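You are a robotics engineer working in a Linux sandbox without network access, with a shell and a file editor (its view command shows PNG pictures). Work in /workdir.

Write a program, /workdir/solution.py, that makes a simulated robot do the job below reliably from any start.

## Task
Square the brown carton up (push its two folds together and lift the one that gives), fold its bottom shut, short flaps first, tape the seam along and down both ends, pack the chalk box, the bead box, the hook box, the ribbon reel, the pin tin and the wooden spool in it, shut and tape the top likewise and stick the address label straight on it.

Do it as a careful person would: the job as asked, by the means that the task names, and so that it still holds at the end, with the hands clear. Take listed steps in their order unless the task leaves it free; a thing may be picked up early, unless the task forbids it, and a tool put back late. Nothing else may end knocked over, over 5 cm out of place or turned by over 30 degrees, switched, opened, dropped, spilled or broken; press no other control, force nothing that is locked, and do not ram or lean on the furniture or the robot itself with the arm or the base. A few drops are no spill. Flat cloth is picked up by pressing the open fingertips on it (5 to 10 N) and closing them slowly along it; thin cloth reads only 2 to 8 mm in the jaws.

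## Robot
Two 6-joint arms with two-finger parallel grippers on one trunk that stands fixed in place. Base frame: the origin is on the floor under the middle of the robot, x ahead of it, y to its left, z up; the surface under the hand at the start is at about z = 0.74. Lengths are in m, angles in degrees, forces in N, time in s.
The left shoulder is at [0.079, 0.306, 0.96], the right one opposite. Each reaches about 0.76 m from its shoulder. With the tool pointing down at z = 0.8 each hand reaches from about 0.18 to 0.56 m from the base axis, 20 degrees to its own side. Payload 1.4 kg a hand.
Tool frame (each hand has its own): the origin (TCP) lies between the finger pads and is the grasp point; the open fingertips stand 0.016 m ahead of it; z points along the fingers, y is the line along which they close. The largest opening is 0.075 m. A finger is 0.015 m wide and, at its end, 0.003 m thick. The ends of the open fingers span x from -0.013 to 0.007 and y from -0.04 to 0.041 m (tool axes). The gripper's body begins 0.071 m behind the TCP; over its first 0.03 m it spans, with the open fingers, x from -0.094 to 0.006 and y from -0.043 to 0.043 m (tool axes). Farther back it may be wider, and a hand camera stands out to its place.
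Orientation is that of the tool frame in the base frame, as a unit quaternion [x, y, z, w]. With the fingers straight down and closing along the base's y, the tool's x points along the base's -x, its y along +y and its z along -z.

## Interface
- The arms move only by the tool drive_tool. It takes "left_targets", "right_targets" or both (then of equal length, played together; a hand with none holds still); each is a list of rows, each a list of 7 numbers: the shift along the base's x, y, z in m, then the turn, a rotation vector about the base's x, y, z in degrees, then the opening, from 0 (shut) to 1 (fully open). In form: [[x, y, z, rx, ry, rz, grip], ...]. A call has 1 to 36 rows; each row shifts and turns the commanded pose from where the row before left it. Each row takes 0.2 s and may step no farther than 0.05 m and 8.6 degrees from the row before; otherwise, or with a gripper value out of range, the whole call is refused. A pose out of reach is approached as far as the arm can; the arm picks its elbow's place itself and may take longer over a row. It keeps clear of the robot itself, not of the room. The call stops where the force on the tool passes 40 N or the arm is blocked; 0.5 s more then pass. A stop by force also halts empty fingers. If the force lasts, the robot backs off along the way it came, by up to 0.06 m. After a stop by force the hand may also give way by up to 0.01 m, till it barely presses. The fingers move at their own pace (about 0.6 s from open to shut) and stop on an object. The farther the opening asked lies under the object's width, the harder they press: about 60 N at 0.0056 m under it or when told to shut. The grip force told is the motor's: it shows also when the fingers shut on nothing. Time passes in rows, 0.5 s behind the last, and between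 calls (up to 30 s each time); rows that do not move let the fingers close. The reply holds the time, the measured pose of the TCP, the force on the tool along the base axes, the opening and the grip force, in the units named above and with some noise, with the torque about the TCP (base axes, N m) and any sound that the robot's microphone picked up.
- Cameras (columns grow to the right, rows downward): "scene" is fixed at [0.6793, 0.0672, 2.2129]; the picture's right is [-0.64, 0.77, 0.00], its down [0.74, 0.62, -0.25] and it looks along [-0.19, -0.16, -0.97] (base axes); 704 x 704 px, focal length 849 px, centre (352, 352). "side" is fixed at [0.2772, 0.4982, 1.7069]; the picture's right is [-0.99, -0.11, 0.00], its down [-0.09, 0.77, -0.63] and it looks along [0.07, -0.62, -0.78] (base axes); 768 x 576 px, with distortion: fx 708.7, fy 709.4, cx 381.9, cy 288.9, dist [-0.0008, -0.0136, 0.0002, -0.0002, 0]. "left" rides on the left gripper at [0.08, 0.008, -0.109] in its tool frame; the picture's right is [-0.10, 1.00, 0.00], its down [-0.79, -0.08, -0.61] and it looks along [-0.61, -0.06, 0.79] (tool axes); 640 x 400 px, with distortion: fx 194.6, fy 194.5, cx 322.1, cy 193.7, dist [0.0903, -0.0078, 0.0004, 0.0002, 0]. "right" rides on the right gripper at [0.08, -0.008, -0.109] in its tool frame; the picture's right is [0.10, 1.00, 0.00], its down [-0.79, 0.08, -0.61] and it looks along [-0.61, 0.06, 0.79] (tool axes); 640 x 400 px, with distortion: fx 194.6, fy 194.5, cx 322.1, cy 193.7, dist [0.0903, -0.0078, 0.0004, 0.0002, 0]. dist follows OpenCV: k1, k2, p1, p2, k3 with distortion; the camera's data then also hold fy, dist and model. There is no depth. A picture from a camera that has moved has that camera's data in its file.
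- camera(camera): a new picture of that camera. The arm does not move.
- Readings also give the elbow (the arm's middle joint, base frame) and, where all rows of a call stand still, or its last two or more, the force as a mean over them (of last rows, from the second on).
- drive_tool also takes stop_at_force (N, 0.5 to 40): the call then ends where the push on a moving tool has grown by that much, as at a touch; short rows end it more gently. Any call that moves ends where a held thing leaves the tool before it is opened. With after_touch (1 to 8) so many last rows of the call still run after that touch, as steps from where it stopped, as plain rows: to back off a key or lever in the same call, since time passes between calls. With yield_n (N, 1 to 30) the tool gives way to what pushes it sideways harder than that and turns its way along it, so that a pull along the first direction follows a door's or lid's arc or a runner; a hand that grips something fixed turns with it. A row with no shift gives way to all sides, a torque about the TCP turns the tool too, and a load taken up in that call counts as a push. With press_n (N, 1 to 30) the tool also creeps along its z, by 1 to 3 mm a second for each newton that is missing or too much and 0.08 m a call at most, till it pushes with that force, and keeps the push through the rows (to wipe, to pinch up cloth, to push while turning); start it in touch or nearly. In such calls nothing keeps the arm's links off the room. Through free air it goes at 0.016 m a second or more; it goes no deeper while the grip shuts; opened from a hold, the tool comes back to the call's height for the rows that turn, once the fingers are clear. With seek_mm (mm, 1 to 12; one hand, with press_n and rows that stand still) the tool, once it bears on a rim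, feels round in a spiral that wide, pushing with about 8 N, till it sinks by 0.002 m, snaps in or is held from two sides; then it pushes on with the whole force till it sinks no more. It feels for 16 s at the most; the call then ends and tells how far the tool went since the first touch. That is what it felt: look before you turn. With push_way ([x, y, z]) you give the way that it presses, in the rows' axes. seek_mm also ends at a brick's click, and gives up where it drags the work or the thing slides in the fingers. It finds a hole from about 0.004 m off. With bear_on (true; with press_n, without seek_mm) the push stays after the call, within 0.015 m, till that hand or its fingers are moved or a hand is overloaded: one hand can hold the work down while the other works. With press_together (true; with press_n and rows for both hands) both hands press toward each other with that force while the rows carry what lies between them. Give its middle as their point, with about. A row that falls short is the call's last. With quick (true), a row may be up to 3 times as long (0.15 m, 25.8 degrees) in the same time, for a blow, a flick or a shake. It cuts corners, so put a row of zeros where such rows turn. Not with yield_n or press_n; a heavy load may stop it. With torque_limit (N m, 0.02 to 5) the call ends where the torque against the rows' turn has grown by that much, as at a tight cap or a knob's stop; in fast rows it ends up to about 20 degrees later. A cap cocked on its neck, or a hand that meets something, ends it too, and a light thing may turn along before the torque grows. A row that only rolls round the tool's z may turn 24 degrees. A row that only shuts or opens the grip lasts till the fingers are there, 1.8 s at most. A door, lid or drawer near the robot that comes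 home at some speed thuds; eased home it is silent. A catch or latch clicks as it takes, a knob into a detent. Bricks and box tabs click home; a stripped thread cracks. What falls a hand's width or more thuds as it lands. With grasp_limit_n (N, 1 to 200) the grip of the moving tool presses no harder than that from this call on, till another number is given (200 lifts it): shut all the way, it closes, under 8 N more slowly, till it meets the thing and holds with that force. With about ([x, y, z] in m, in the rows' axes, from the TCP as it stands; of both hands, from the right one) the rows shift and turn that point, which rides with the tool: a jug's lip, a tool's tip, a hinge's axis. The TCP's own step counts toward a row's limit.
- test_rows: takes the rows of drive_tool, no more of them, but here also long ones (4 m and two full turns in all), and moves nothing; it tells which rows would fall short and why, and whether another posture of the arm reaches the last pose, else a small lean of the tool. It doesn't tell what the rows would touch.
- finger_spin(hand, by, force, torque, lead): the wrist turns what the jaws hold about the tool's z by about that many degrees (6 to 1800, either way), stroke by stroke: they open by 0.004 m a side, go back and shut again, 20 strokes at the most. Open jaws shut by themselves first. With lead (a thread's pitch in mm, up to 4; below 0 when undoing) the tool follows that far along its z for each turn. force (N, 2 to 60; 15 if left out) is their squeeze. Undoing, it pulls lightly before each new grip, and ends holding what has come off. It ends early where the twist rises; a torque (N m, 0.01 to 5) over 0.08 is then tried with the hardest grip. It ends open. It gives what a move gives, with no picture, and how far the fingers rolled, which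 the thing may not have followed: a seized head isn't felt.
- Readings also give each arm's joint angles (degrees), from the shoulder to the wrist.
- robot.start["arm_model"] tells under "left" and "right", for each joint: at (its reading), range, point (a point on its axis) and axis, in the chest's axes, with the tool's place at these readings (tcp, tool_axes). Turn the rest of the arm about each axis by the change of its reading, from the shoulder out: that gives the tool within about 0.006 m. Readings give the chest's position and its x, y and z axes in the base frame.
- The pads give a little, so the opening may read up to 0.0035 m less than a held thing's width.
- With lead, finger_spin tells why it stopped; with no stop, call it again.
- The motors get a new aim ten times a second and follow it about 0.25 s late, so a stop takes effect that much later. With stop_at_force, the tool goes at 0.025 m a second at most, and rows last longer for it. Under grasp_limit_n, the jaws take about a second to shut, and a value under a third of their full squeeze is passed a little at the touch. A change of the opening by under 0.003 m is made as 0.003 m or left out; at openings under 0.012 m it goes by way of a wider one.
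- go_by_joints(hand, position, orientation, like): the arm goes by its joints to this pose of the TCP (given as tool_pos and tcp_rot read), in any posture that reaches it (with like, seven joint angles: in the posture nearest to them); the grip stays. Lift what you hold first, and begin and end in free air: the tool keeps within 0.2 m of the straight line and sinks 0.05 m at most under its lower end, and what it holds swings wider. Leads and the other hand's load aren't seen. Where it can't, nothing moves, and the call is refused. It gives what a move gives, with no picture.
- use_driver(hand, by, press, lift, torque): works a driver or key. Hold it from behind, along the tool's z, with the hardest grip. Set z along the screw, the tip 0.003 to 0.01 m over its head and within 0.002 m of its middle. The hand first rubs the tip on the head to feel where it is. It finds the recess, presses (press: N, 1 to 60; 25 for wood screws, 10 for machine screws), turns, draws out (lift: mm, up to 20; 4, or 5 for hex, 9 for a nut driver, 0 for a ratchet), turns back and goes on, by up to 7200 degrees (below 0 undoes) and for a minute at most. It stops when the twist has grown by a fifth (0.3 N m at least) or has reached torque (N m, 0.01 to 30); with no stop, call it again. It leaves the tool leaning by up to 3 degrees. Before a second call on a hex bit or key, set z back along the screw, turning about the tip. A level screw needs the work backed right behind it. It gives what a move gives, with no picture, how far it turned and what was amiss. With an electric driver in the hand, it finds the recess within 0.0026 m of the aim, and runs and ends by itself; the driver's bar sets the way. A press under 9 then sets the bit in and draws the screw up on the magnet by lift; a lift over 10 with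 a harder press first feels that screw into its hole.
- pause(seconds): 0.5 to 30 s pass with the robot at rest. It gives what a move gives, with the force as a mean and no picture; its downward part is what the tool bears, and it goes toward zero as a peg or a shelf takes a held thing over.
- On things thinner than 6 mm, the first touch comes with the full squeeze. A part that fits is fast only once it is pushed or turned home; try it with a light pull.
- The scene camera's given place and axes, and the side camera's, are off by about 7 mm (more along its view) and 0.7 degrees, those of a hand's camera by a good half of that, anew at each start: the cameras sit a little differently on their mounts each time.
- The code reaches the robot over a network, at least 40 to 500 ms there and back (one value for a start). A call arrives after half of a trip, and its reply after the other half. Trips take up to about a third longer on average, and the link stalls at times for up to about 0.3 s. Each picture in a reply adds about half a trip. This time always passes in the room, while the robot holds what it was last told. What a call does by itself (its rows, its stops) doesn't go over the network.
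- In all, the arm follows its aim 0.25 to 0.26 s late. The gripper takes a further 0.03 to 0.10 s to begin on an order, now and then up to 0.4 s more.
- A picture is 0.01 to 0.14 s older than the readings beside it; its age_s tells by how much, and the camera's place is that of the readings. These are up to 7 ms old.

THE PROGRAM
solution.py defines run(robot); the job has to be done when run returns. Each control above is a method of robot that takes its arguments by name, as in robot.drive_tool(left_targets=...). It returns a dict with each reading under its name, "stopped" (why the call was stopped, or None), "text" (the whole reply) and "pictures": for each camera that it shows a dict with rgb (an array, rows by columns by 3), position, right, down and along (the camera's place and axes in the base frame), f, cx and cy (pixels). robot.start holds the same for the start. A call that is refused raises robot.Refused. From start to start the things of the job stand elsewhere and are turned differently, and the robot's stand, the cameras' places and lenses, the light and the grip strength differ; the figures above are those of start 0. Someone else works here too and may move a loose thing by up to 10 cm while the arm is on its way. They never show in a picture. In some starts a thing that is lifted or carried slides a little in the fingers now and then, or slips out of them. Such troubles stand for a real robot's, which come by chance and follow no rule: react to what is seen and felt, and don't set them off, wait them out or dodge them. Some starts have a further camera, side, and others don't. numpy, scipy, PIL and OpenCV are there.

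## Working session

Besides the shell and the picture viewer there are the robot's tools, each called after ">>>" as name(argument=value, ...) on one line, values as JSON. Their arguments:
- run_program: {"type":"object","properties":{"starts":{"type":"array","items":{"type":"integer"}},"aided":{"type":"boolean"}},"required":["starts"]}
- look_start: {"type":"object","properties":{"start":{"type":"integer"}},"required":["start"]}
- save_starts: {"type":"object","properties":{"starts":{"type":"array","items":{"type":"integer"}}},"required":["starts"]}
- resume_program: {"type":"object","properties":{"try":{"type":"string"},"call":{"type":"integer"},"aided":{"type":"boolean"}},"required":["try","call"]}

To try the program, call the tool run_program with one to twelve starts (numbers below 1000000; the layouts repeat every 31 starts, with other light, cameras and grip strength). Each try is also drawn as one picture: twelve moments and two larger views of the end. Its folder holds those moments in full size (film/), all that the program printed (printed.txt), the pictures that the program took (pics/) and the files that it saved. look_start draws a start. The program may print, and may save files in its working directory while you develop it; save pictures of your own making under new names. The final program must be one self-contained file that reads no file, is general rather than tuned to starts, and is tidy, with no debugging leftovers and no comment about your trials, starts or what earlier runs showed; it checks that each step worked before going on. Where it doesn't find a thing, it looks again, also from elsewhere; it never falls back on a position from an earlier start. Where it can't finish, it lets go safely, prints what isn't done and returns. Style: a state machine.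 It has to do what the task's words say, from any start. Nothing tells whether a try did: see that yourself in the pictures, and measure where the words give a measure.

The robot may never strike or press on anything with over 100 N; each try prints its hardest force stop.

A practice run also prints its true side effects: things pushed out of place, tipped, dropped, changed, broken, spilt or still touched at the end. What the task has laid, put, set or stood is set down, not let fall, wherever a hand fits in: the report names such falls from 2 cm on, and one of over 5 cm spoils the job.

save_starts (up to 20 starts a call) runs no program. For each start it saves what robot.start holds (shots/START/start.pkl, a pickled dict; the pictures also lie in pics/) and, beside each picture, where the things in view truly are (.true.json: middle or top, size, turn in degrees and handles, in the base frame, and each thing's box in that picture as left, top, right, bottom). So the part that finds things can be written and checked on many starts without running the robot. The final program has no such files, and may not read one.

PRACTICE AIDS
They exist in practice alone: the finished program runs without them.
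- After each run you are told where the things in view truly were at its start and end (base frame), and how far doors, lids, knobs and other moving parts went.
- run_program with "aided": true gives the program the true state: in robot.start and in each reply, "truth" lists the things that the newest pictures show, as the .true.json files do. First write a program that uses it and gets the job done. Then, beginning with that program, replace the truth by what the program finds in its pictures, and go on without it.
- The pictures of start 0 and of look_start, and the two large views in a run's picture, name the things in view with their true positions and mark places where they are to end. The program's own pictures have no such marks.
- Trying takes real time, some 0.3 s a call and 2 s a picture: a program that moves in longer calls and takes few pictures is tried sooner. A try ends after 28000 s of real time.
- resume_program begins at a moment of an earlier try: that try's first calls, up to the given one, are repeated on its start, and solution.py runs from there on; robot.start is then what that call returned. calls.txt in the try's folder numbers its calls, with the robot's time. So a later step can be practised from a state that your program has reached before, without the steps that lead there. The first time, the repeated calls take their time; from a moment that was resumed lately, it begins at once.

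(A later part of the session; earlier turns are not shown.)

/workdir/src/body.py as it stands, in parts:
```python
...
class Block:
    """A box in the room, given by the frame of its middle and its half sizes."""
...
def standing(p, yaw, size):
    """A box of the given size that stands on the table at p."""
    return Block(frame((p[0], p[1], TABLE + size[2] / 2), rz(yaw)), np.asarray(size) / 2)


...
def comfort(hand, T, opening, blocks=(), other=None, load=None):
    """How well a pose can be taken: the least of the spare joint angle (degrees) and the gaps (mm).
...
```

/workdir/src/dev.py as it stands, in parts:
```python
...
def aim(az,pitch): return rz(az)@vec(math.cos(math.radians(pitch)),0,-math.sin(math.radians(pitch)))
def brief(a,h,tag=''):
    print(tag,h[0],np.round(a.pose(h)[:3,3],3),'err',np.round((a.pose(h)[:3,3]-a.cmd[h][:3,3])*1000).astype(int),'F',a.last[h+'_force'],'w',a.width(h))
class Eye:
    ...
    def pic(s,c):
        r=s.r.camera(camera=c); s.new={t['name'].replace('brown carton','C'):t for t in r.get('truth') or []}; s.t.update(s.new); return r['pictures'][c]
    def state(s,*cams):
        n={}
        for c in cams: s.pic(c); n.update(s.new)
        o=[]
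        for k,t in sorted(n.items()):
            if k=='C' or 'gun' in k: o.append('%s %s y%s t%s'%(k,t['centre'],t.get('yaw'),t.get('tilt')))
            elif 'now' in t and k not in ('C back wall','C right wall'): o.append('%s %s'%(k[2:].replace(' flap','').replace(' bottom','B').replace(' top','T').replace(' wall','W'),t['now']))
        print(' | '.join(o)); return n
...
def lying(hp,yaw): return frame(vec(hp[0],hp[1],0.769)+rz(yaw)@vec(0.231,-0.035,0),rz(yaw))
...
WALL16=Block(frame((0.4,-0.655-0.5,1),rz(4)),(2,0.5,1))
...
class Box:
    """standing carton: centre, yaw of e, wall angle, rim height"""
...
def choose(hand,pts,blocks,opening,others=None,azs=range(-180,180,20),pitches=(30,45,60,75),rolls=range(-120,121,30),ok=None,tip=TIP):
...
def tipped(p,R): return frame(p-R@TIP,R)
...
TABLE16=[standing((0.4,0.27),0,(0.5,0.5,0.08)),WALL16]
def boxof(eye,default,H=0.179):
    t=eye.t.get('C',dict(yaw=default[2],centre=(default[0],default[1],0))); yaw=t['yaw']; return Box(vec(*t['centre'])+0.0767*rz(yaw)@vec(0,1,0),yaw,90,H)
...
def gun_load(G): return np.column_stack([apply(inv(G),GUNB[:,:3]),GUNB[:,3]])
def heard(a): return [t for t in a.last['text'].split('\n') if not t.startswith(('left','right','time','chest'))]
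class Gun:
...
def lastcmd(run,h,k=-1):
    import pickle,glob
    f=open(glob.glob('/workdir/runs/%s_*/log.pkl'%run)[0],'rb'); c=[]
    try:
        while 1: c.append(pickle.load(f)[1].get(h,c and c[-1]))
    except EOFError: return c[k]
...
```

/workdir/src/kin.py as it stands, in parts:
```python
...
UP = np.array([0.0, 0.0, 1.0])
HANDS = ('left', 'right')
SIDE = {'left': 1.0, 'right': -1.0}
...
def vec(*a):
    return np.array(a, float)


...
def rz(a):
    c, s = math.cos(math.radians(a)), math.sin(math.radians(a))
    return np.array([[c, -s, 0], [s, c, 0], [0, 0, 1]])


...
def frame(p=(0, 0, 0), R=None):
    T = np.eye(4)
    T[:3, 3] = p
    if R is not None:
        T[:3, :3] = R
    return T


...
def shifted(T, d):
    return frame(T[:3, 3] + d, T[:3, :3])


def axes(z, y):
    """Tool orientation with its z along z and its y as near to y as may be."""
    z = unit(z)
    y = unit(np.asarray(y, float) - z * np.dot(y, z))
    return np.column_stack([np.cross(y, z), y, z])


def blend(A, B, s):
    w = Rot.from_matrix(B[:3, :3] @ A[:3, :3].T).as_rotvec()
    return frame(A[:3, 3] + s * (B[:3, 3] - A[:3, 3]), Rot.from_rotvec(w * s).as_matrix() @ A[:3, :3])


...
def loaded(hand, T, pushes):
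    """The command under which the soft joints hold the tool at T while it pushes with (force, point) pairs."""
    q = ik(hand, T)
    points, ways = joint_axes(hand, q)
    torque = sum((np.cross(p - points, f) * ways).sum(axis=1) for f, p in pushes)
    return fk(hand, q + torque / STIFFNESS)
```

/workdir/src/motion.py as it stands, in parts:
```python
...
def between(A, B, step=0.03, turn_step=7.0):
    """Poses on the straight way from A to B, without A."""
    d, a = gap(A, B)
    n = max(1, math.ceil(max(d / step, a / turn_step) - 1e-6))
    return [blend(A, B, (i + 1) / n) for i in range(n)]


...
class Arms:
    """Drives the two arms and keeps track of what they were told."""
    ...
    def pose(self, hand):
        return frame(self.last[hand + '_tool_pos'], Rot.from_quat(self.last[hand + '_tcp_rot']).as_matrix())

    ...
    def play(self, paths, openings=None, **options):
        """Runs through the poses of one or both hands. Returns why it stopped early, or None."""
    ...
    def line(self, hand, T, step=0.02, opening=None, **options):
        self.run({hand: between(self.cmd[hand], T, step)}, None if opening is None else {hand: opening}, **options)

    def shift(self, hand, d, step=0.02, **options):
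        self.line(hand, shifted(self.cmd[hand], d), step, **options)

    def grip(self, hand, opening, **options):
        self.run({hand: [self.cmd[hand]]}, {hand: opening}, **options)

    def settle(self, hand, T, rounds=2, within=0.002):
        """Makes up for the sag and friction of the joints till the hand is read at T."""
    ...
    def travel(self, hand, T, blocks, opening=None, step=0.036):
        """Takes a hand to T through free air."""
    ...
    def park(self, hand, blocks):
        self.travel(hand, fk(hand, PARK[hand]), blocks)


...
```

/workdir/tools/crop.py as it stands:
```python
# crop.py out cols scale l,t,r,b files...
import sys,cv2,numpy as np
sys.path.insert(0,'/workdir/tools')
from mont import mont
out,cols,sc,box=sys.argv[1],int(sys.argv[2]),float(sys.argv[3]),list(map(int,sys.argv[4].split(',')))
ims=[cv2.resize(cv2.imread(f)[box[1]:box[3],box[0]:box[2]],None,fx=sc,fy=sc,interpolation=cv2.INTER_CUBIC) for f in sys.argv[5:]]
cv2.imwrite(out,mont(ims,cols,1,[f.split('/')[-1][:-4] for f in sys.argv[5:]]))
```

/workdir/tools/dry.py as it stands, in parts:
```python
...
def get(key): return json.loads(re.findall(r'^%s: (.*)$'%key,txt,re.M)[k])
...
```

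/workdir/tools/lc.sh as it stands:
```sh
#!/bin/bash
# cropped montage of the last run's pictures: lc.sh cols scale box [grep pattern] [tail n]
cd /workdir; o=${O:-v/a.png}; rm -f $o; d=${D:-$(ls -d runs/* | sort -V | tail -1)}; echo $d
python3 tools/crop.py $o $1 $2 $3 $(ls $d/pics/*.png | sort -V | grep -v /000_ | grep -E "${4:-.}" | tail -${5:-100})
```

>>> resume_program(try="064_start16", call=348, aided=true)

```text
start 16: the program ran to its end; ended at 631 s after 22 calls; force stops 0; side effects: np carton back bottom is still touched; np gun is still touched; picture: runs/068_start16/film.png
truly, at the start (base frame, m): brown carton middle [0.431, -0.122, 0.742], turned -86.0 degrees; chalk box middle [0.266, 0.022, 0.752], turned -166.0 degrees; brown carton inside top [0.387, -0.125, 0.818], turned -86.0 degrees; bead box middle [0.279, 0.111, 0.757], turned 15.0 degrees; hook box middle [0.496, 0.079, 0.75], turned 34.0 degrees; ribbon reel middle [0.31, 0.235, 0.754], turned 18.0 degrees; pin tin middle [0.382, 0.17, 0.753], turned -86.0 degrees; wooden spool middle [0.418, 0.228, 0.76], turned -174.0 degrees; address label middle [0.594, 0.14, 0.815], turned -86.0 degrees; brown carton left bottom flap middle [0.344, -0.093, 0.748], turned to 0.0 degrees (shut 90.0, open 0.0); brown carton front bottom flap middle [0.343, -0.128, 0.742], turned to 0.0 degrees (shut 90.0, open 0.0); spool rod middle [0.377, 0.305, 0.794], turned -86.0 degrees; brown carton left wall middle [0.429, -0.087, 0.748], turned to 2.0 degrees (shut 90.0, open 0.0); brown carton back bottom flap middle [0.353, -0.278, 0.751], turned to 0.0 degrees (shut 90.0, open 0.0); cone holder middle [0.284, 0.294, 0.757], turned -86.0 degrees; spool rod middle [0.418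, 0.308, 0.794], turned -86.0 degrees
truly, at the end (base frame, m): brown carton middle [0.403, -0.254, 0.866], turned -45.0 degrees; chalk box middle [0.266, 0.022, 0.752], turned -166.0 degrees; brown carton inside top [0.458, -0.2, 0.911], turned -45.0 degrees; bead box middle [0.279, 0.111, 0.757], turned 15.0 degrees; hook box middle [0.496, 0.079, 0.75], turned 34.0 degrees; ribbon reel middle [0.31, 0.235, 0.754], turned 18.0 degrees; pin tin middle [0.382, 0.17, 0.753], turned -86.0 degrees; wooden spool middle [0.418, 0.228, 0.76], turned -174.0 degrees; address label middle [0.594, 0.14, 0.815], turned -86.0 degrees; red tape gun middle [0.332, -0.08, 1.107], turned -42.0 degrees; brown carton left bottom flap middle [0.406, -0.147, 0.913], turned to 89.8 degrees (shut 90.0, open 0.0); brown carton back bottom flap middle [0.484, -0.172, 0.919], turned to 87.8 degrees (shut 90.0, open 0.0); brown carton back wall middle [0.512, -0.145, 0.866], turned to 89.6 degrees (shut 90.0, open 0.0); brown carton left wall middle [0.379, -0.12, 0.866], turned to 90.4 degrees (shut 90.0, open 0.0); brown carton front bottom flap middle [0.43, -0.227, 0.917], turned to 90.1 degrees (shut 90.0, open 0.0); brown carton right bottom flap middle [0.509, -0.252, 0.912], turned to 91.4 degrees (shut 90.0, open 0.0)
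truly, parts that move: brown carton left bottom flap turns from 90 (shut) to 0 (open) degrees: 0 at the start, 0 to 89.9 on the way, 89.8 at the end; brown carton front bottom flap turns from 90 (shut) to 0 (open) degrees: 0 at the start, 0 to 90.2 on the way, 90.1 at the end; brown carton left wall turns from 90 (shut) to 0 (open) degrees: 2 at the start, 2 to 90.4 on the way, 90.4 at the end; brown carton back bottom flap turns from 90 (shut) to 0 (open) degrees: 0 at the start, 0 to 87.8 on the way, 87.8 at the end; brown carton back wall turns from 90 (shut) to 0 (open) degrees: 89.6 at the start, 89.6 to 89.6 on the way, 89.6 at the end; brown carton right bottom flap turns from 90 (shut) to 0 (open) degrees: 91.4 at the start, 91.4 to 91.4 on the way, 91.4 at the end
(-0.15, -0.003, 38, 0, -1) roller [-0.148 -0.001  0.005] b 37 off [-0.003 -0.008  0.   ] [ 1.6 -0.8 -4.4] []
(-0.15, -0.018, 38, 0, -1) roller [-0.146 -0.001 -0.009] b 37 off [-0.003 -0.008  0.   ] [-0.1 -0.1 -3.8] []
(-0.14, -0.018, 38, 1, -1) roller [-0.142  0.002 -0.011] b 38 off [-0.003 -0.008  0.   ] [-3.3  0.8 -3.1] []
(-0.14, -0.018, 38, 5.5, -1) roller [-0.14   0.001 -0.012] b 38 off [-0.003 -0.008  0.   ] [-4.9  1.3 -4.5] ['heard: rip']
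(-0.14, -0.026, 38, 5.5, -1) roller [-0.14   0.001 -0.019] b 38 off [-0.003 -0.008  0.   ] [-6.2 -1.4 -2.5] ['heard: rip']
(-0.14, -0.034, 38, 5.5, -1) roller [-0.14   0.001 -0.027] b 38 off [-0.003 -0.008  0.   ] [-4.9 -0.5 -3.2] []
(-0.14, -0.042, 38, 5.5, -1) roller [-0.14   0.001 -0.035] b 38 off [-0.003 -0.008  0.   ] [-6.3 -0.9 -0.8] []
(-0.14, -0.05, 38, 5.5, -1) roller [-0.14   0.002 -0.043] b 38 off [-0.003 -0.008  0.   ] [-6.6 -0.2 -3.3] ['heard: rip']
(-0.14, -0.058, 38, 5.5, -1) roller [-0.141  0.001 -0.05 ] b 38 off [-0.003 -0.008  0.   ] [-5.3 -0.5 -2. ] []
(-0.14, -0.066, 38, 5.5, -1) roller [-0.141  0.001 -0.059] b 38 off [-0.003 -0.008  0.   ] [-6.4 -0.6 -2.6] []
(-0.14, -0.074, 38, 5.5, -1) roller [-0.141  0.001 -0.067] b 38 off [-0.003 -0.008  0.   ] [-5.6 -0.4 -2.5] []
(-0.137, -0.074, 45, 1.5, -1) roller [-0.141  0.004 -0.068] b 45 off [-0.003 -0.008  0.   ] [-2.3 -0.4 -5.2] []
(-0.137, -0.074, 50, 1.5, -1) roller [-0.143  0.007 -0.065] b 50 off [-0.003 -0.008  0.   ] [-2.3 -2.1 -4.6] []
(-0.137, -0.074, 55, 1.5, -1) roller [-0.149  0.012 -0.062] b 56 off [-0.003 -0.008  0.   ] [-6.   1.1 -2.4] []
(-0.137, -0.074, 60, 1.5, -1) roller [-0.154  0.02  -0.058] b 62 off [-0.003 -0.008  0.   ] [-5.8  0.6 -1.3] []
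(-0.137, -0.074, 65, 1.5, -1) roller [-0.159  0.024 -0.053] b 67 off [-0.003 -0.008  0.   ] [-9.2 -1.6  1.5] []
(-0.16, -0.055, 65, 0, 0) roller [-0.154 -0.001 -0.045] b 64 off [-0.003 -0.008  0.   ] [ 0.1 -1.  -4.9] []
(-0.17, 0.04, 65, 0, 0) roller [-0.164  0.001  0.051] b 63 off [-0.003 -0.008  0.   ] [ 0.2 -1.1 -5. ] []
C [0.403, -0.254, 0.866] y-45.0 t90 | backB 87.8 | frontB 90.1 | leftB 89.8 | leftW 90.4 | rightB 91.4 | red tape gun [0.332, -0.08, 1.107] y-42.0 t89
```

```bash
cd /workdir; tools/lc.sh 1 1.5 60,0,460,300 left 1
```

```text
runs/068_start16
```

View /workdir/v/a.png

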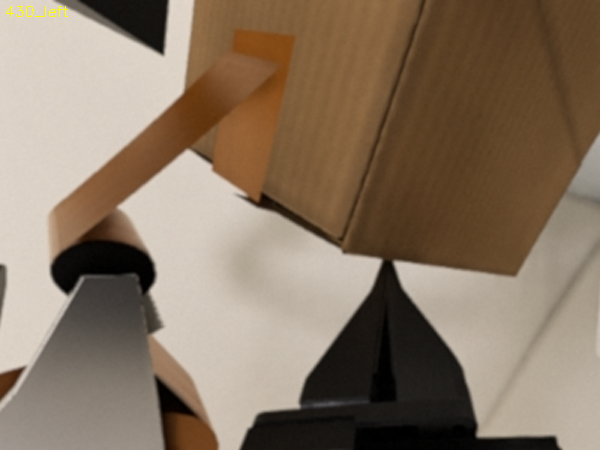

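```bash
cd /workdir
sed -n 3,30p runs/049_start16/solution.py; cat > solution.py <<'E'
import sys; sys.path.insert(0,'/workdir/src')
from dev import *
def run(robot):
    a=Arms(robot); eye=Eye(robot); D=(0.403,-0.254,-45); h='right'; a.opening[h]=0; l='left'; a.opening[l]=0
    B=boxof(eye,D); g=Gun(a,B,eye); a.cmd[h]=lastcmd('068',h); a.load[h]=gun_load(g.G); a.cmd[l]=lastcmd('064',l,13)
    g.off=vec(-0.003,-0.008,0)
    P=dict(pic=None,y=-0.002,rounds=1,free=(0,0,0))
    g.go(-0.155,-0.07,56,0,-1,step=0.012,**P)
    for z in (-0.08,-0.087,-0.094,-0.101,-0.108,-0.115,-0.125):
        g.go(-0.146,z,56,0.5,-1,**P)
        if 'snap' in a.last['text']: break
    g.go(-0.17,-0.07,60,0,0,step=0.012,**P); g.go(-0.17,0.05,65,0,0,step=0.015,**P); g.go(0,0.07,70,0,0,step=0.02,**P)
    box=[standing(B.c,B.yaw,(0.227,0.157,B.H))]+TABLE16
    a.line(l,shifted(a.pose(l),0.05*UP),0.01); eye.pic('left'); a.park(l,box)
    T=lying((0.36,-0.49),60)@g.G
    a.travel(h,shifted(T,0.21*UP),box)
    T=lying((0.33,-0.5),40)@g.G
    a.line(h,shifted(T,0.21*UP)); a.line(h,shifted(T,0.03*UP)); a.line(h,shifted(T,0.002*UP),0.005); a.grip(h,0.05); a.load[h]=None; a.shift(h,0.1*UP)
    eye.state('scene')
    pv=B.c+0.097*UP-0.05*B.f; sweep=[Block(frame(pv,rz(B.yaw)),(0.1135,0.17,0.17))]+[standing((0.4,0.24),0,(0.5,0.5,0.04)),WALL16]
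    R={}; p={}
    for k in HANDS:
        p[k]=pv-SIDE[k]*0.1135*B.e
        R[k]=choose(k,[p[k],p[k]+0.07*UP],[sweep]*2,0,azs=range(-180,180,15),pitches=(15,30,45,55),ok=lambda R:SIDE[k]*R[:,2]@B.e>0.55)
    for k in HANDS:
        T=tipped(p[k]-SIDE[k]*0.03*B.e,R[k]); a.travel(k,T,box,0); a.settle(k,T); eye.pic(k)
    def at(d,F): return {k:loaded(k,tipped(p[k]+d,R[k]),[(SIDE[k]*F*B.e,p[k]+d)]) for k in HANDS}
    def go(d,F,n=8):
        T=at(d,F); a.run({k:[blend(a.cmd[k],T[k],(i+1)/n) for i in range(n)] for k in HANDS})
    go(0*UP,0); go(0*UP,7); [brief(a,k) for k in HANDS]; eye.state('scene')
    for z in (0.03,0.06,0.08): go(z*UP,7); eye.state('scene')
    for z in (0.06,0.04,0.03): go(z*UP,7); eye.state('scene')
    go(0.03*UP,0); eye.state('scene')
E
python3 tools/dry.py 068
```

```text
def run(robot):
    a=Arms(robot); eye=Eye(robot); D=(0.4,-0.168,-59)
    B=boxof(eye,D)
    def rep(): print(np.round(a.force('left'),1),end=' '); eye.state('left')
    sidebend(a,B,'N',90,dict(L=90,R=92,F=28,N=38),report=rep); eye.state('left'); B=boxof(eye,D)
    sidebend(a,B,'F',90,dict(L=90,R=92,F=28,N=43),report=rep); eye.state('left'); B=boxof(eye,D)
    h='right'
    G=lying((0.396,-0.5587),14); T=G@gun_grasp(20,0,0.05)
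    a.travel(h,shifted(T,-0.08*T[:3,2]),solid(B),0.06)
    a.line(h,T); a.settle(h,T); a.grip(h,0,grasp_limit_n=200)
    a.shift(h,0.035*UP,0.01)
    G2=lying((0.37,-0.49),55); T2=G2@gun_grasp(20,0,0.05)
    a.line(h,shifted(T2,0.035*UP))
    a.line(h,shifted(T2,0.005*UP),0.005)
    a.grip(h,0.06); a.shift(h,-0.09*T2[:3,2]); eye.state('right')
    G3=lying(*gun_truth(eye.t['red tape gun'])) if 'red tape gun' in eye.t else G2; T=G3@gun_grasp(25,1,0.04)
    a.travel(h,shifted(T,-0.09*T[:3,2]),[standing(G3[:3,3],0,(0.5,0.5,0.05))]+solid(B))
    a.line(h,T); a.settle(h,T); a.grip(h,0)
    a.shift(h,0.08*UP,0.01); eye.state('right','scene')left 44 ((-75, 30, 60),)
right -40 ((90, 30, -120),)
Traceback (most recent call last):
  File "/workdir/tools/dry.py", line 40, in <module>
    f=Fake(); runpy.run_path('/workdir/solution.py')['run'](f); print('DRY ok',f.n,'calls',round(f.t),'s',file=sys.stderr)
              ~~~~~~~~~~~~~~~~~~~~~~~~~~~~~~~~~~~~~~~~~~~~~^^^
  File "/workdir/solution.py", line 26, in run
    T=tipped(p[k]-SIDE[k]*0.03*B.e,R[k]); a.travel(k,T,box,0); a.settle(k,T); eye.pic(k)
                                          ~~~~~~~~^^^^^^^^^^^
  File "/workdir/src/motion.py", line 176, in travel
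    raise Trouble('a pose is out of the reach of the %s arm' % hand)
motion.Trouble: a pose is out of the reach of the right arm
```

```bash
cd /workdir; cat > v/t10.py <<'E'
import sys; sys.path.insert(0,'src')
from dev import *
for c,yaw in (((0.458,-0.2),-45),((0.42,-0.3),-55),((0.5,-0.15),-42),((0.42,-0.08),-35),((0.48,-0.2),-65),((0.48,-0.2),-80),((0.45,-0.3),-80)):
    B=Box(c,yaw,90,0.179)
    pv=B.c+0.097*UP-0.05*B.f; sweep=[Block(frame(pv,rz(B.yaw)),(0.1135,0.17,0.17))]+[standing((0.4,0.24),0,(0.5,0.5,0.04)),WALL16]
    print(c,yaw,file=sys.stderr)
    for k in HANDS:
        p=pv-SIDE[k]*0.1135*B.e
        for w,sg in ((0,0),(0.075,1),(0.075,-1)) if k=='right' else ((0,0),):
            choose(k,[p,p+0.07*UP],[sweep]*2,w,azs=range(-120,150,15),pitches=(15,30,45,55,65,72),ok=lambda R:SIDE[k]*R[:,2]@B.e>0.2,tip=vec(0,sg*0.04,0.016))
E
python3 v/t10.py 2>&1 | paste - - - - -
```

```text
(0.458, -0.2) -45	left 44 ((-75, 30, 60),)	right 5 ((75, 30, 30),)	right 7 ((60, 30, 30),)	right -27 ((75, 15, -120),)
(0.42, -0.3) -55	left 41 ((-90, 30, 60),)	right -1 ((60, 30, 30),)	right 8 ((60, 45, 30),)	right 1 ((90, 65, -120),)
(0.5, -0.15) -42	left 44 ((-60, 30, 60),)	right 4 ((75, 15, 30),)	right 9 ((75, 15, 0),)	right -28 ((75, 15, 120),)
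(0.42, -0.08) -35	left 29 ((-75, 30, 30),)	right 12 ((90, 30, 30),)	right 13 ((75, 30, 30),)	right -17 ((90, 15, -120),)
(0.48, -0.2) -65	left 43 ((-75, 30, 60),)	right 13 ((60, 15, 30),)	right 23 ((60, 30, 30),)	right 2 ((105, 72, -120),)
(0.48, -0.2) -80	left 50 ((-75, 30, -90),)	right 29 ((60, 30, 30),)	right 31 ((60, 45, 60),)	right 13 ((60, 15, 60),)
(0.45, -0.3) -80	left 45 ((-60, 30, -60),)	right 18 ((60, 45, 60),)	right 17 ((60, 55, 60),)	right 5 ((90, 65, -120),)
```

```bash
cd /workdir; python3 - <<'E'
s=open('solution.py').read()
s=s.replace("    pv=B.c+0.097","""    p0=B.c-0.09*B.e-0.078*B.f+0.12*UP; c0=B.c+0.113*B.e; R0=RZ(30,55)
    a.travel(h,tipped(p0-0.03*B.f,R0),box,0); a.line(h,tipped(p0,R0),0.008)
    a.run({h:[tipped(c0+rz(-t)@(p0-c0),R0) for t in np.arange(0,35,2.0)]}); a.shift(h,vec(-0.04,-0.02,0)); a.park(h,[standing((0.52,-0.17),-80,(0.23,0.16,0.18))]); eye.state('scene')
    B=boxof(eye,(0.44,-0.18,-80)); box=[standing(B.c,B.yaw,(0.227,0.157,B.H)),standing((0.45,-0.45),40,(0.35,0.15,0.06))]+TABLE16
    pv=B.c+0.097""")
open('solution.py','w').write(s)
E
python3 tools/dry.py 068
```

```text
left 48 ((-75, 30, -90),)
right 30 ((60, 30, 60),)
DRY ok 39 calls 95 s
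```

>>> resume_program(try="068_start16", call=367, aided=true)

```text
start 16: the program ran to its end; ended at 732 s after 52 calls; force stops 0; side effects: np carton right is still touched; np carton left is still touched; picture: runs/069_start16/film.png
truly, at the start (base frame, m): brown carton middle [0.431, -0.122, 0.742], turned -86.0 degrees; chalk box middle [0.266, 0.022, 0.752], turned -166.0 degrees; brown carton inside top [0.387, -0.125, 0.818], turned -86.0 degrees; bead box middle [0.279, 0.111, 0.757], turned 15.0 degrees; hook box middle [0.496, 0.079, 0.75], turned 34.0 degrees; ribbon reel middle [0.31, 0.235, 0.754], turned 18.0 degrees; pin tin middle [0.382, 0.17, 0.753], turned -86.0 degrees; wooden spool middle [0.418, 0.228, 0.76], turned -174.0 degrees; address label middle [0.594, 0.14, 0.815], turned -86.0 degrees; brown carton left bottom flap middle [0.344, -0.093, 0.748], turned to 0.0 degrees (shut 90.0, open 0.0); brown carton front bottom flap middle [0.343, -0.128, 0.742], turned to 0.0 degrees (shut 90.0, open 0.0); spool rod middle [0.377, 0.305, 0.794], turned -86.0 degrees; brown carton left wall middle [0.429, -0.087, 0.748], turned to 2.0 degrees (shut 90.0, open 0.0); brown carton back bottom flap middle [0.353, -0.278, 0.751], turned to 0.0 degrees (shut 90.0, open 0.0); cone holder middle [0.284, 0.294, 0.757], turned -86.0 degrees; spool rod middle [0.418, 0.308, 0.794], turned -86.0 degrees
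truly, at the end (base frame, m): brown carton middle [0.522, -0.153, 0.895], turned -74.0 degrees; chalk box middle [0.266, 0.022, 0.752], turned -166.0 degrees; bead box middle [0.279, 0.111, 0.757], turned 15.0 degrees; hook box middle [0.496, 0.079, 0.75], turned 34.0 degrees; ribbon reel middle [0.31, 0.235, 0.754], turned 18.0 degrees; pin tin middle [0.382, 0.17, 0.753], turned -86.0 degrees; wooden spool middle [0.418, 0.228, 0.76], turned -174.0 degrees; address label middle [0.594, 0.14, 0.815], turned -86.0 degrees; brown carton left wall middle [0.491, -0.045, 0.819], turned to 90.4 degrees (shut 90.0, open 0.0); brown carton left top flap middle [0.41, -0.068, 0.819], turned to -0.0 degrees (shut 90.0, open 0.0); brown carton right wall middle [0.552, -0.26, 0.818], turned to 90.4 degrees (shut 90.0, open 0.0); brown carton right top flap middle [0.47, -0.283, 0.819], turned to 0.0 degrees (shut 90.0, open 0.0); brown carton left bottom flap middle [0.547, -0.068, 0.818], turned to 89.7 degrees (shut 90.0, open 0.0); brown carton front top flap middle [0.436, -0.177, 0.895], turned to 0.8 degrees (shut 90.0, open 0.0); brown carton front bottom flap middle [0.571, -0.139, 0.857], turned to 90.0 degrees (shut 90.0, open 0.0); brown carton back bottom flap middle [0.572, -0.137, 0.78], turned to 87.8 degrees (shut 90.0, open 0.0)
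truly, parts that move: brown carton left bottom flap turns from 90 (shut) to 0 (open) degrees: 0 at the start, 0 to 89.9 on the way, 89.7 at the end; brown carton front bottom flap turns from 90 (shut) to 0 (open) degrees: 0 at the start, 0 to 90.2 on the way, 90 at the end; brown carton left wall turns from 90 (shut) to 0 (open) degrees: 2 at the start, 2 to 90.4 on the way, 90.4 at the end; brown carton back bottom flap turns from 90 (shut) to 0 (open) degrees: 0 at the start, 0 to 87.8 on the way, 87.8 at the end; brown carton back wall turns from 90 (shut) to 0 (open) degrees: 89.6 at the start, 89.6 to 89.6 on the way, 89.6 at the end; brown carton right bottom flap turns from 90 (shut) to 0 (open) degrees: 91.4 at the start, 89.8 to 91.4 on the way, 89.8 at the end; brown carton right wall turns from 90 (shut) to 0 (open) degrees: 90.4 at the start, 90.4 to 90.4 on the way, 90.4 at the end; brown carton left top flap turns from 90 (shut) to 0 (open) degrees: -0 at the start, -0 to -0 on the way, -0 at the end
55, -0.07, 56, 0, -1) roller [-0.154 -0.005 -0.063] b 55 off [-0.003 -0.008  0.   ] [ 1.1 -0.2 -3.1] []
(-0.146, -0.08, 56, 0.5, -1) roller [-0.154  0.006 -0.07 ] b 57 off [-0.003 -0.008  0.   ] [-5.   0.9 -1.6] []
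(-0.146, -0.087, 56, 0.5, -1) roller [-0.158  0.012 -0.074] b 57 off [-0.003 -0.008  0.   ] [-4.8  0.  -0.1] []
(-0.146, -0.094, 56, 0.5, -1) roller [-0.161  0.016 -0.079] b 58 off [-0.003 -0.008  0.   ] [-5.4 -0.8  0.7] []
(-0.146, -0.101, 56, 0.5, -1) roller [-0.165  0.02  -0.084] b 58 off [-0.003 -0.008  0.   ] [-7.5 -2.   1.2] []
(-0.146, -0.108, 56, 0.5, -1) roller [-0.169  0.024 -0.089] b 58 off [-0.003 -0.008  0.   ] [-7.9 -0.3  1.9] []
(-0.146, -0.115, 56, 0.5, -1) roller [-0.171  0.023 -0.097] b 59 off [-0.003 -0.008  0.   ] [-7.4 -1.3  1.6] []
(-0.146, -0.125, 56, 0.5, -1) roller [-0.174  0.028 -0.105] b 59 off [-0.003 -0.008  0.   ] [-9.3 -0.6  2.8] []
(-0.17, -0.07, 60, 0, 0) roller [-0.165  0.    -0.062] b 58 off [-0.003 -0.008  0.   ] [ 0.3  0.1 -5.5] []
(-0.17, 0.05, 65, 0, 0) roller [-0.162  0.001  0.06 ] b 63 off [-0.003 -0.008  0.   ] [-0.9 -1.1 -6.1] ['heard: snap']
(0, 0.07, 70, 0, 0) roller [ 0.006 -0.001  0.081] b 69 off [-0.003 -0.008  0.   ] [-0.3 -0.7 -5.2] []
C [0.404, -0.255, 0.866] y-45.0 t90 | frontB 90.0 | rightB 91.4 | red tape gun [0.399, -0.43, 0.769] y44.0 t0
C [0.462, -0.166, 0.866] y-75.0 t90
left 46 ((-75, 30, -90),)
right 24 ((60, 30, 30),)
 l [ 0.454 -0.037  0.843] err [ -4   5 -10] F [-2.5, 5.7, -0.9] w 0.0
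 r [ 0.517 -0.279  0.856] err [ 18 -13   8] F [2.1, -6.7, 0.0] w 0.0
C [0.463, -0.168, 0.868] y-75.0 t90 | frontT 0.8 | leftB 89.7 | leftT -0.0 | leftW 90.4 | rightB 91.3 | rightT 0.0
C [0.472, -0.164, 0.901] y-76.0 t103 | frontT 0.8 | leftB 89.7 | leftT -0.0 | leftW 90.4 | rightB 91.3 | rightT 0.0
C [0.487, -0.16, 0.935] y-78.0 t123 | frontT 0.8 | leftB 89.7 | leftT -0.0 | leftW 90.4 | rightB 91.3 | rightT 0.0
C [0.533, -0.149, 0.915] y-76.0 t153 | frontB 90.0 | frontT 0.8 | leftB 89.7 | leftT -0.0 | leftW 90.4 | rightT 0.0
C [0.53, -0.15, 0.909] y-75.0 t158 | frontB 90.0 | frontT 0.8 | leftB 89.7 | leftT -0.0 | leftW 90.4 | rightT 0.0
C [0.521, -0.151, 0.902] y-73.0 t175 | frontB 90.0 | frontT 0.8 | leftB 89.7 | leftT -0.0 | leftW 90.4 | rightT 0.0
C [0.52, -0.152, 0.897] y-74.0 t179 | backB 87.8 | frontB 90.0 | frontT 0.8 | leftB 89.7 | leftT -0.0 | leftW 90.4 | rightT 0.0
C [0.522, -0.153, 0.895] y-74.0 t180 | backB 87.8 | frontB 90.0 | frontT 0.8 | leftB 89.7 | leftT -0.0 | leftW 90.4 | rightT 0.0
```

```bash
cd /workdir; head -12 runs/069*/printed.txt | cut -c1-150; tools/lc.sh 5 0.55 0,0,704,704 . 14
```

```text
(-0.155, -0.07, 56, 0, -1) roller [-0.154 -0.005 -0.063] b 55 off [-0.003 -0.008  0.   ] [ 1.1 -0.2 -3.1] []
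(-0.146, -0.08, 56, 0.5, -1) roller [-0.154  0.006 -0.07 ] b 57 off [-0.003 -0.008  0.   ] [-5.   0.9 -1.6] []
(-0.146, -0.087, 56, 0.5, -1) roller [-0.158  0.012 -0.074] b 57 off [-0.003 -0.008  0.   ] [-4.8  0.  -0.1] []
(-0.146, -0.094, 56, 0.5, -1) roller [-0.161  0.016 -0.079] b 58 off [-0.003 -0.008  0.   ] [-5.4 -0.8  0.7] []
(-0.146, -0.101, 56, 0.5, -1) roller [-0.165  0.02  -0.084] b 58 off [-0.003 -0.008  0.   ] [-7.5 -2.   1.2] []
(-0.146, -0.108, 56, 0.5, -1) roller [-0.169  0.024 -0.089] b 58 off [-0.003 -0.008  0.   ] [-7.9 -0.3  1.9] []
(-0.146, -0.115, 56, 0.5, -1) roller [-0.171  0.023 -0.097] b 59 off [-0.003 -0.008  0.   ] [-7.4 -1.3  1.6] []
(-0.146, -0.125, 56, 0.5, -1) roller [-0.174  0.028 -0.105] b 59 off [-0.003 -0.008  0.   ] [-9.3 -0.6  2.8] []
(-0.17, -0.07, 60, 0, 0) roller [-0.165  0.    -0.062] b 58 off [-0.003 -0.008  0.   ] [ 0.3  0.1 -5.5] []
(-0.17, 0.05, 65, 0, 0) roller [-0.162  0.001  0.06 ] b 63 off [-0.003 -0.008  0.   ] [-0.9 -1.1 -6.1] ['heard: snap']
(0, 0.07, 70, 0, 0) roller [ 0.006 -0.001  0.081] b 69 off [-0.003 -0.008  0.   ] [-0.3 -0.7 -5.2] []
C [0.404, -0.255, 0.866] y-45.0 t90 | frontB 90.0 | rightB 91.4 | red tape gun [0.399, -0.43, 0.769] y44.0 t0
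runs/069_start16
```

View /workdir/v/a.png

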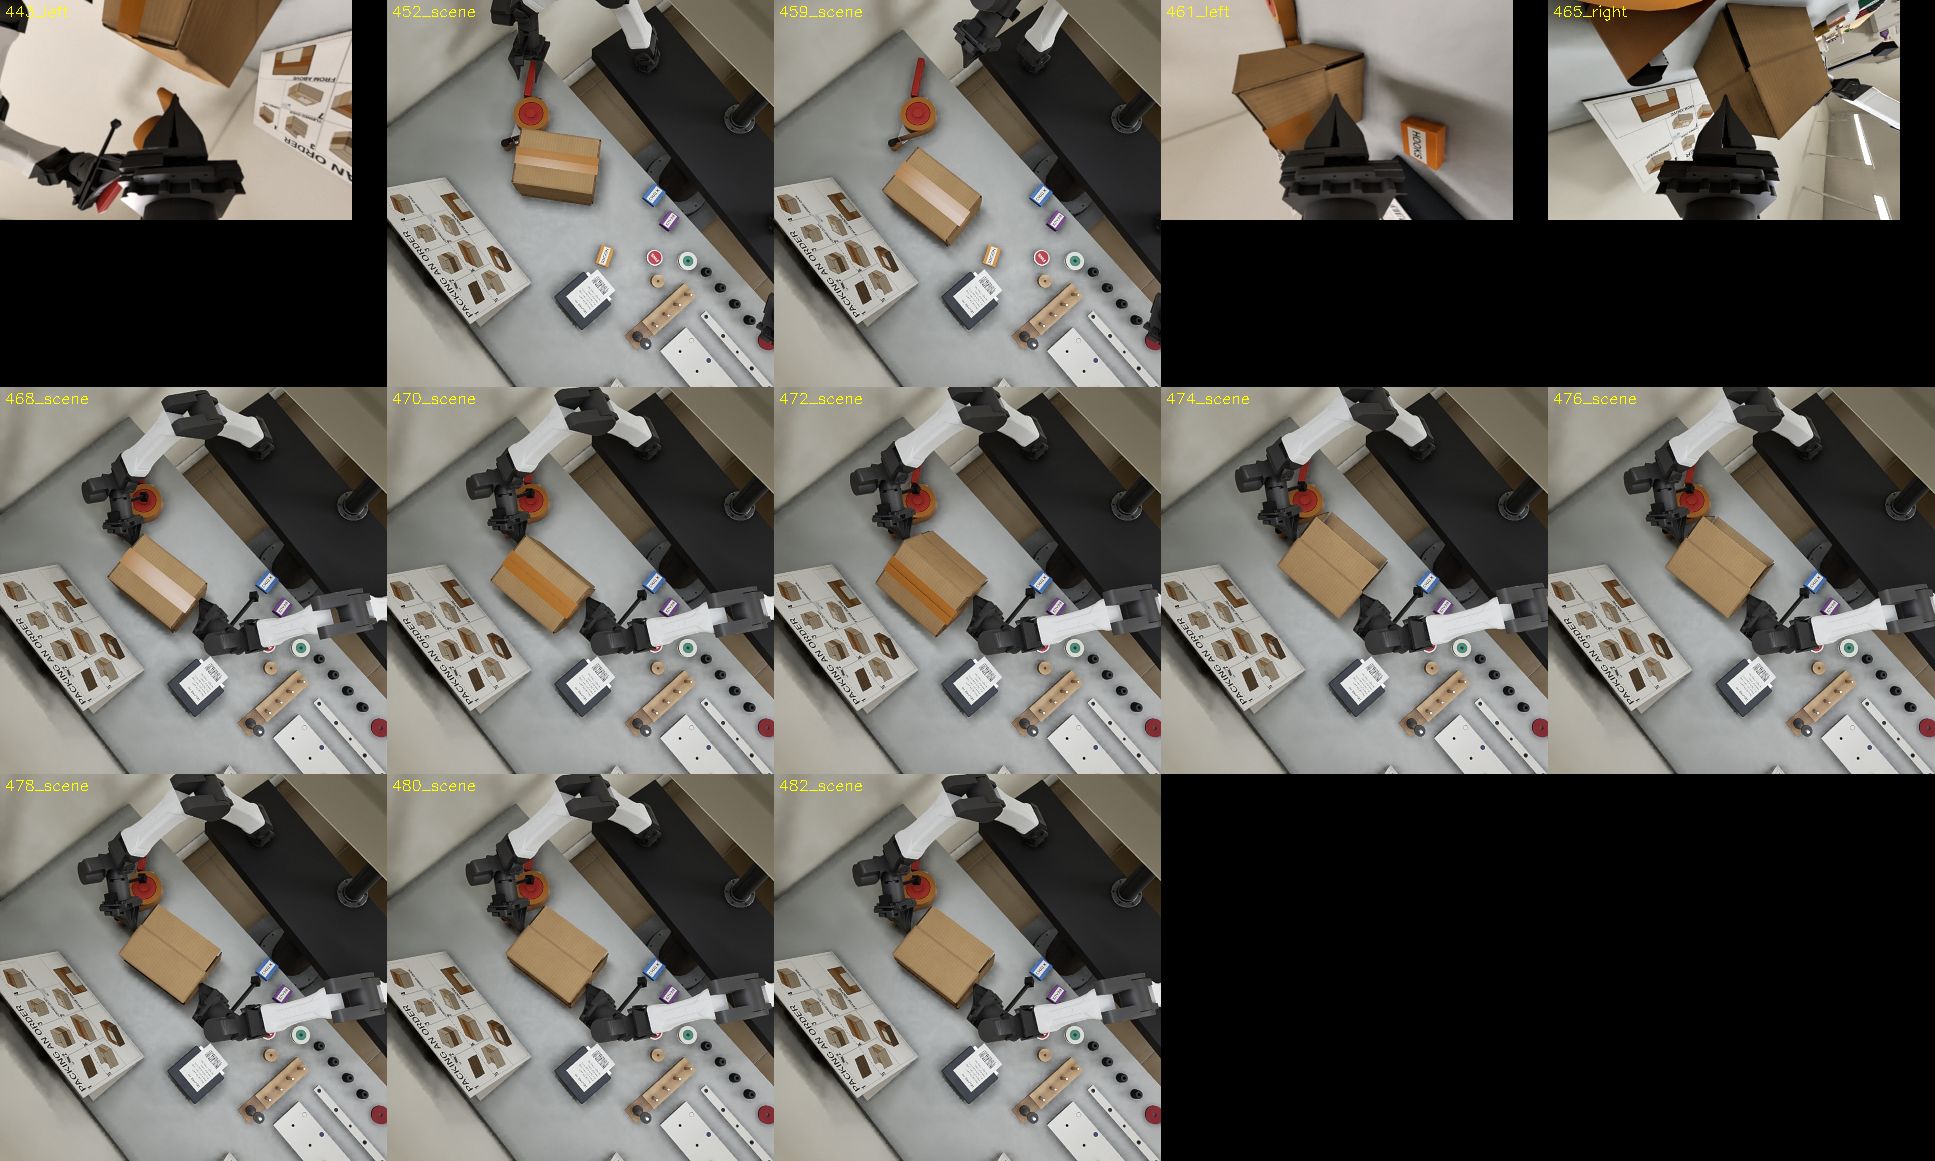

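```bash
cd /workdir; tools/lc.sh 3 1.6 130,0,530,330 'left|right' 3
```

```text
runs/069_start16
```

View /workdir/v/a.png

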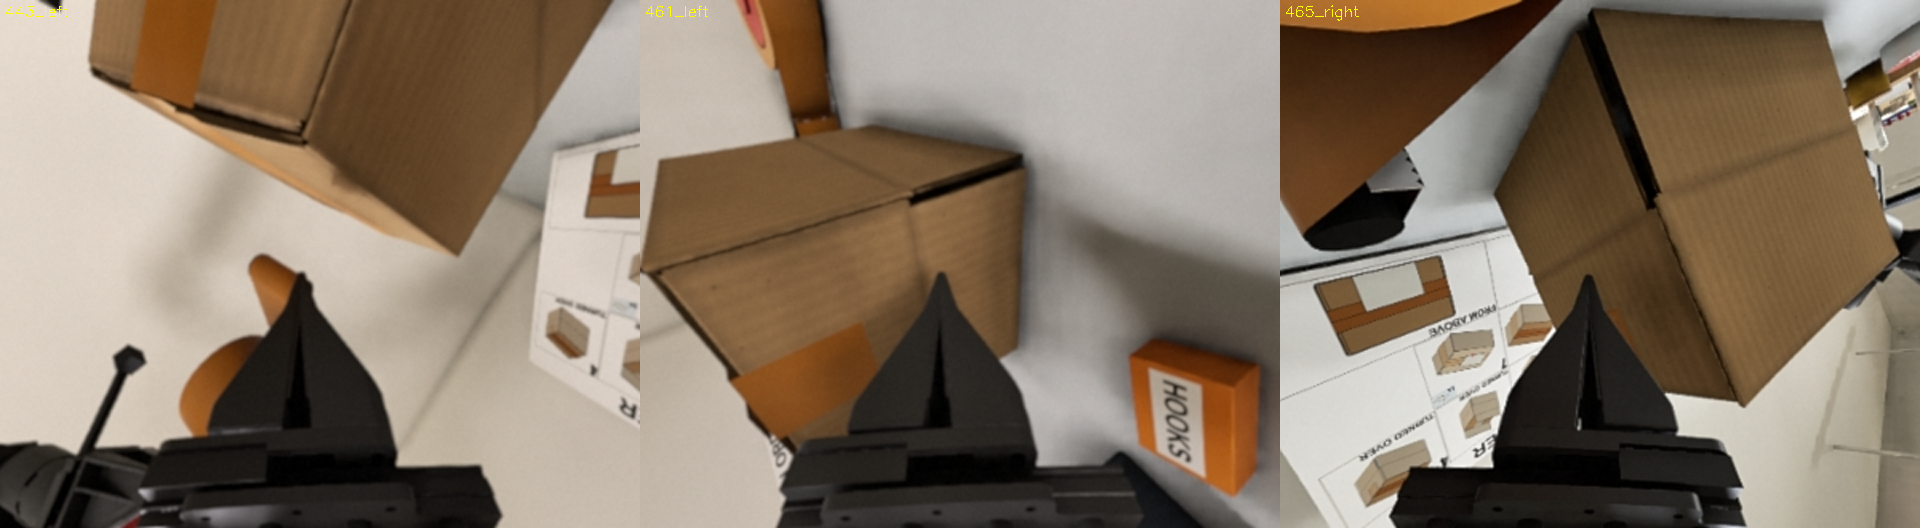

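```bash
cd /workdir
tail -1 runs/069*/calls.txt; cat > solution.py <<'E'
import sys; sys.path.insert(0,'/workdir/src')
from dev import *
def run(robot):
    a=Arms(robot); eye=Eye(robot); h='right'; a.opening[h]=0; l='left'; a.opening[l]=0
    e=aim(-74,0); f=np.cross(UP,e); c=vec(0.522,-0.153,0.897)
    a.run({k:between(a.cmd[k],shifted(a.cmd[k],-SIDE[k]*0.035*e+0.02*UP)) for k in HANDS})
    box=[standing(c-0.037*f,-74,(0.227,0.18,0.157)),standing((0.45,-0.45),40,(0.35,0.15,0.06)),standing((0.4,0.24),0,(0.5,0.5,0.035)),standing((0.62,0.14),0,(0.13,0.12,0.08)),standing((0.54,0.31),0,(0.04,0.04,0.23)),WALL16]
    a.park(h,box)
    d=aim(4,0); p=vec(0.594,0.14,0.815)-0.057*d
    R=max((axes(aim(4,15),s*UP) for s in (1,-1)),key=lambda R:comfort(l,frame(p,R),0.03,box[2:3]+box[4:])); print(np.round(R,2))
    T=frame(p+0.008*UP+0.002*d,R)
    a.travel(l,shifted(T,-0.04*d),box,0.035); a.settle(l,shifted(T,-0.04*d)); eye.pic(l)
    a.line(l,T,0.008); a.settle(l,T); eye.pic(l); a.grip(l,0,grasp_limit_n=30); eye.pic(l); brief(a,l)
    for dd in (-0.02*d+0.005*UP,-0.03*d+0.015*UP,-0.03*d+0.04*UP,0.08*UP):
        print(a.play({l:between(a.cmd[l],shifted(a.cmd[l],dd),0.006)}),heard(a)); brief(a,l); eye.pic(l); print(eye.new.get('address label'))
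    eye.pic('side')
E
python3 tools/dry.py 069
```

```text
419 731.8 s cameraDRY ok 9 calls 23 s
```

>>> resume_program(try="069_start16", call=419, aided=true)

```text
start 16: the program ran to its end; ended at 765 s after 20 calls; force stops 0; side effects: np label is still touched; picture: runs/070_start16/film.png
truly, at the start (base frame, m): brown carton middle [0.431, -0.122, 0.742], turned -86.0 degrees; chalk box middle [0.266, 0.022, 0.752], turned -166.0 degrees; brown carton inside top [0.387, -0.125, 0.818], turned -86.0 degrees; bead box middle [0.279, 0.111, 0.757], turned 15.0 degrees; hook box middle [0.496, 0.079, 0.75], turned 34.0 degrees; ribbon reel middle [0.31, 0.235, 0.754], turned 18.0 degrees; pin tin middle [0.382, 0.17, 0.753], turned -86.0 degrees; wooden spool middle [0.418, 0.228, 0.76], turned -174.0 degrees; address label middle [0.594, 0.14, 0.815], turned -86.0 degrees; brown carton left bottom flap middle [0.344, -0.093, 0.748], turned to 0.0 degrees (shut 90.0, open 0.0); brown carton front bottom flap middle [0.343, -0.128, 0.742], turned to 0.0 degrees (shut 90.0, open 0.0); spool rod middle [0.377, 0.305, 0.794], turned -86.0 degrees; brown carton left wall middle [0.429, -0.087, 0.748], turned to 2.0 degrees (shut 90.0, open 0.0); brown carton back bottom flap middle [0.353, -0.278, 0.751], turned to 0.0 degrees (shut 90.0, open 0.0); cone holder middle [0.284, 0.294, 0.757], turned -86.0 degrees; spool rod middle [0.418, 0.308, 0.794], turned -86.0 degrees
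truly, at the end (base frame, m): brown carton middle [0.522, -0.153, 0.895], turned -74.0 degrees; chalk box middle [0.266, 0.022, 0.752], turned -166.0 degrees; bead box middle [0.279, 0.111, 0.757], turned 15.0 degrees; hook box middle [0.492, 0.079, 0.75], turned 34.0 degrees; ribbon reel middle [0.31, 0.235, 0.754], turned 18.0 degrees; pin tin middle [0.382, 0.17, 0.753], turned -86.0 degrees; wooden spool middle [0.418, 0.228, 0.76], turned -174.0 degrees; address label middle [0.509, 0.139, 0.928], turned -86.0 degrees; label feeder middle [0.574, 0.138, 0.777], turned -86.0 degrees; brown carton left wall middle [0.491, -0.044, 0.819], turned to 90.4 degrees (shut 90.0, open 0.0); thread mast middle [0.558, 0.318, 0.85], turned -86.0 degrees; spool rod middle [0.46, 0.311, 0.794], turned -86.0 degrees; spool rod middle [0.418, 0.308, 0.794], turned -86.0 degrees; spool rod middle [0.502, 0.314, 0.794], turned -86.0 degrees; brown carton left top flap middle [0.41, -0.068, 0.819], turned to -0.0 degrees (shut 90.0, open 0.0); spool rod middle [0.377, 0.305, 0.794], turned -86.0 degrees
truly, parts that move: brown carton left bottom flap turns from 90 (shut) to 0 (open) degrees: 0 at the start, 0 to 89.8 on the way, 89.7 at the end; brown carton front bottom flap turns from 90 (shut) to 0 (open) degrees: 0 at the start, 0 to 90.1 on the way, 90 at the end; brown carton left wall turns from 90 (shut) to 0 (open) degrees: 2 at the start, 2 to 90.4 on the way, 90.4 at the end; brown carton back bottom flap turns from 90 (shut) to 0 (open) degrees: 0 at the start, 0 to 87.8 on the way, 87.7 at the end; brown carton back wall turns from 90 (shut) to 0 (open) degrees: 89.6 at the start, 89.6 to 89.6 on the way, 89.6 at the end; brown carton right bottom flap turns from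 90 (shut) to 0 (open) degrees: 91.4 at the start, 89.8 to 91.4 on the way, 89.8 at the end; brown carton right wall turns from 90 (shut) to 0 (open) degrees: 90.4 at the start, 90.4 to 90.4 on the way, 90.4 at the end; brown carton left top flap turns from 90 (shut) to 0 (open) degrees: -0 at the start, -0 to -0 on the way, -0 at the end
[[-0.07  0.26  0.96]
 [ 1.    0.02  0.07]
 [ 0.    0.97 -0.26]]
 l [0.54  0.136 0.827] err [ 1 -1  6] F [-2.9, 0.4, -0.3] w 0.0048
None []
 l [0.524 0.132 0.828] err [ 5 -4  3] F [10.6, 1.4, -4.9] w 0.0048
{'name': 'address label', 'centre': [0.58, 0.139, 0.817], 'size': [0.076, 0.114, 0.0], 'yaw': -86.0, 'tilt': 0, 'foot_top_z': [0.815, 0.819]}
None []
 l [0.489 0.132 0.84 ] err [ 0 -2 -1] F [1.1, 0.1, -1.0] w 0.0002
{'name': 'address label', 'centre': [0.545, 0.139, 0.826], 'size': [0.076, 0.114, 0.0], 'yaw': -86.0, 'tilt': 9, 'foot_top_z': [0.815, 0.837]}
None []
 l [0.46  0.13  0.882] err [ 0 -2  1] F [1.1, -0.6, -2.0] w 0.0002
{'name': 'address label', 'centre': [0.509, 0.139, 0.85], 'size': [0.076, 0.114, 0.0], 'yaw': -86.0, 'tilt': 33, 'foot_top_z': [0.82, 0.881]}
None []
 l [0.459 0.13  0.961] err [ 0 -2  0] F [0.8, 1.1, -1.4] w 0.0002
{'name': 'address label', 'centre': [0.509, 0.139, 0.928], 'size': [0.076, 0.114, 0.0], 'yaw': -86.0, 'tilt': 33, 'foot_top_z': [0.898, 0.959]}
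```

```bash
cd /workdir; tools/lc.sh 4 0.75 0,0,640,400 . 8
```

```text
runs/070_start16
```

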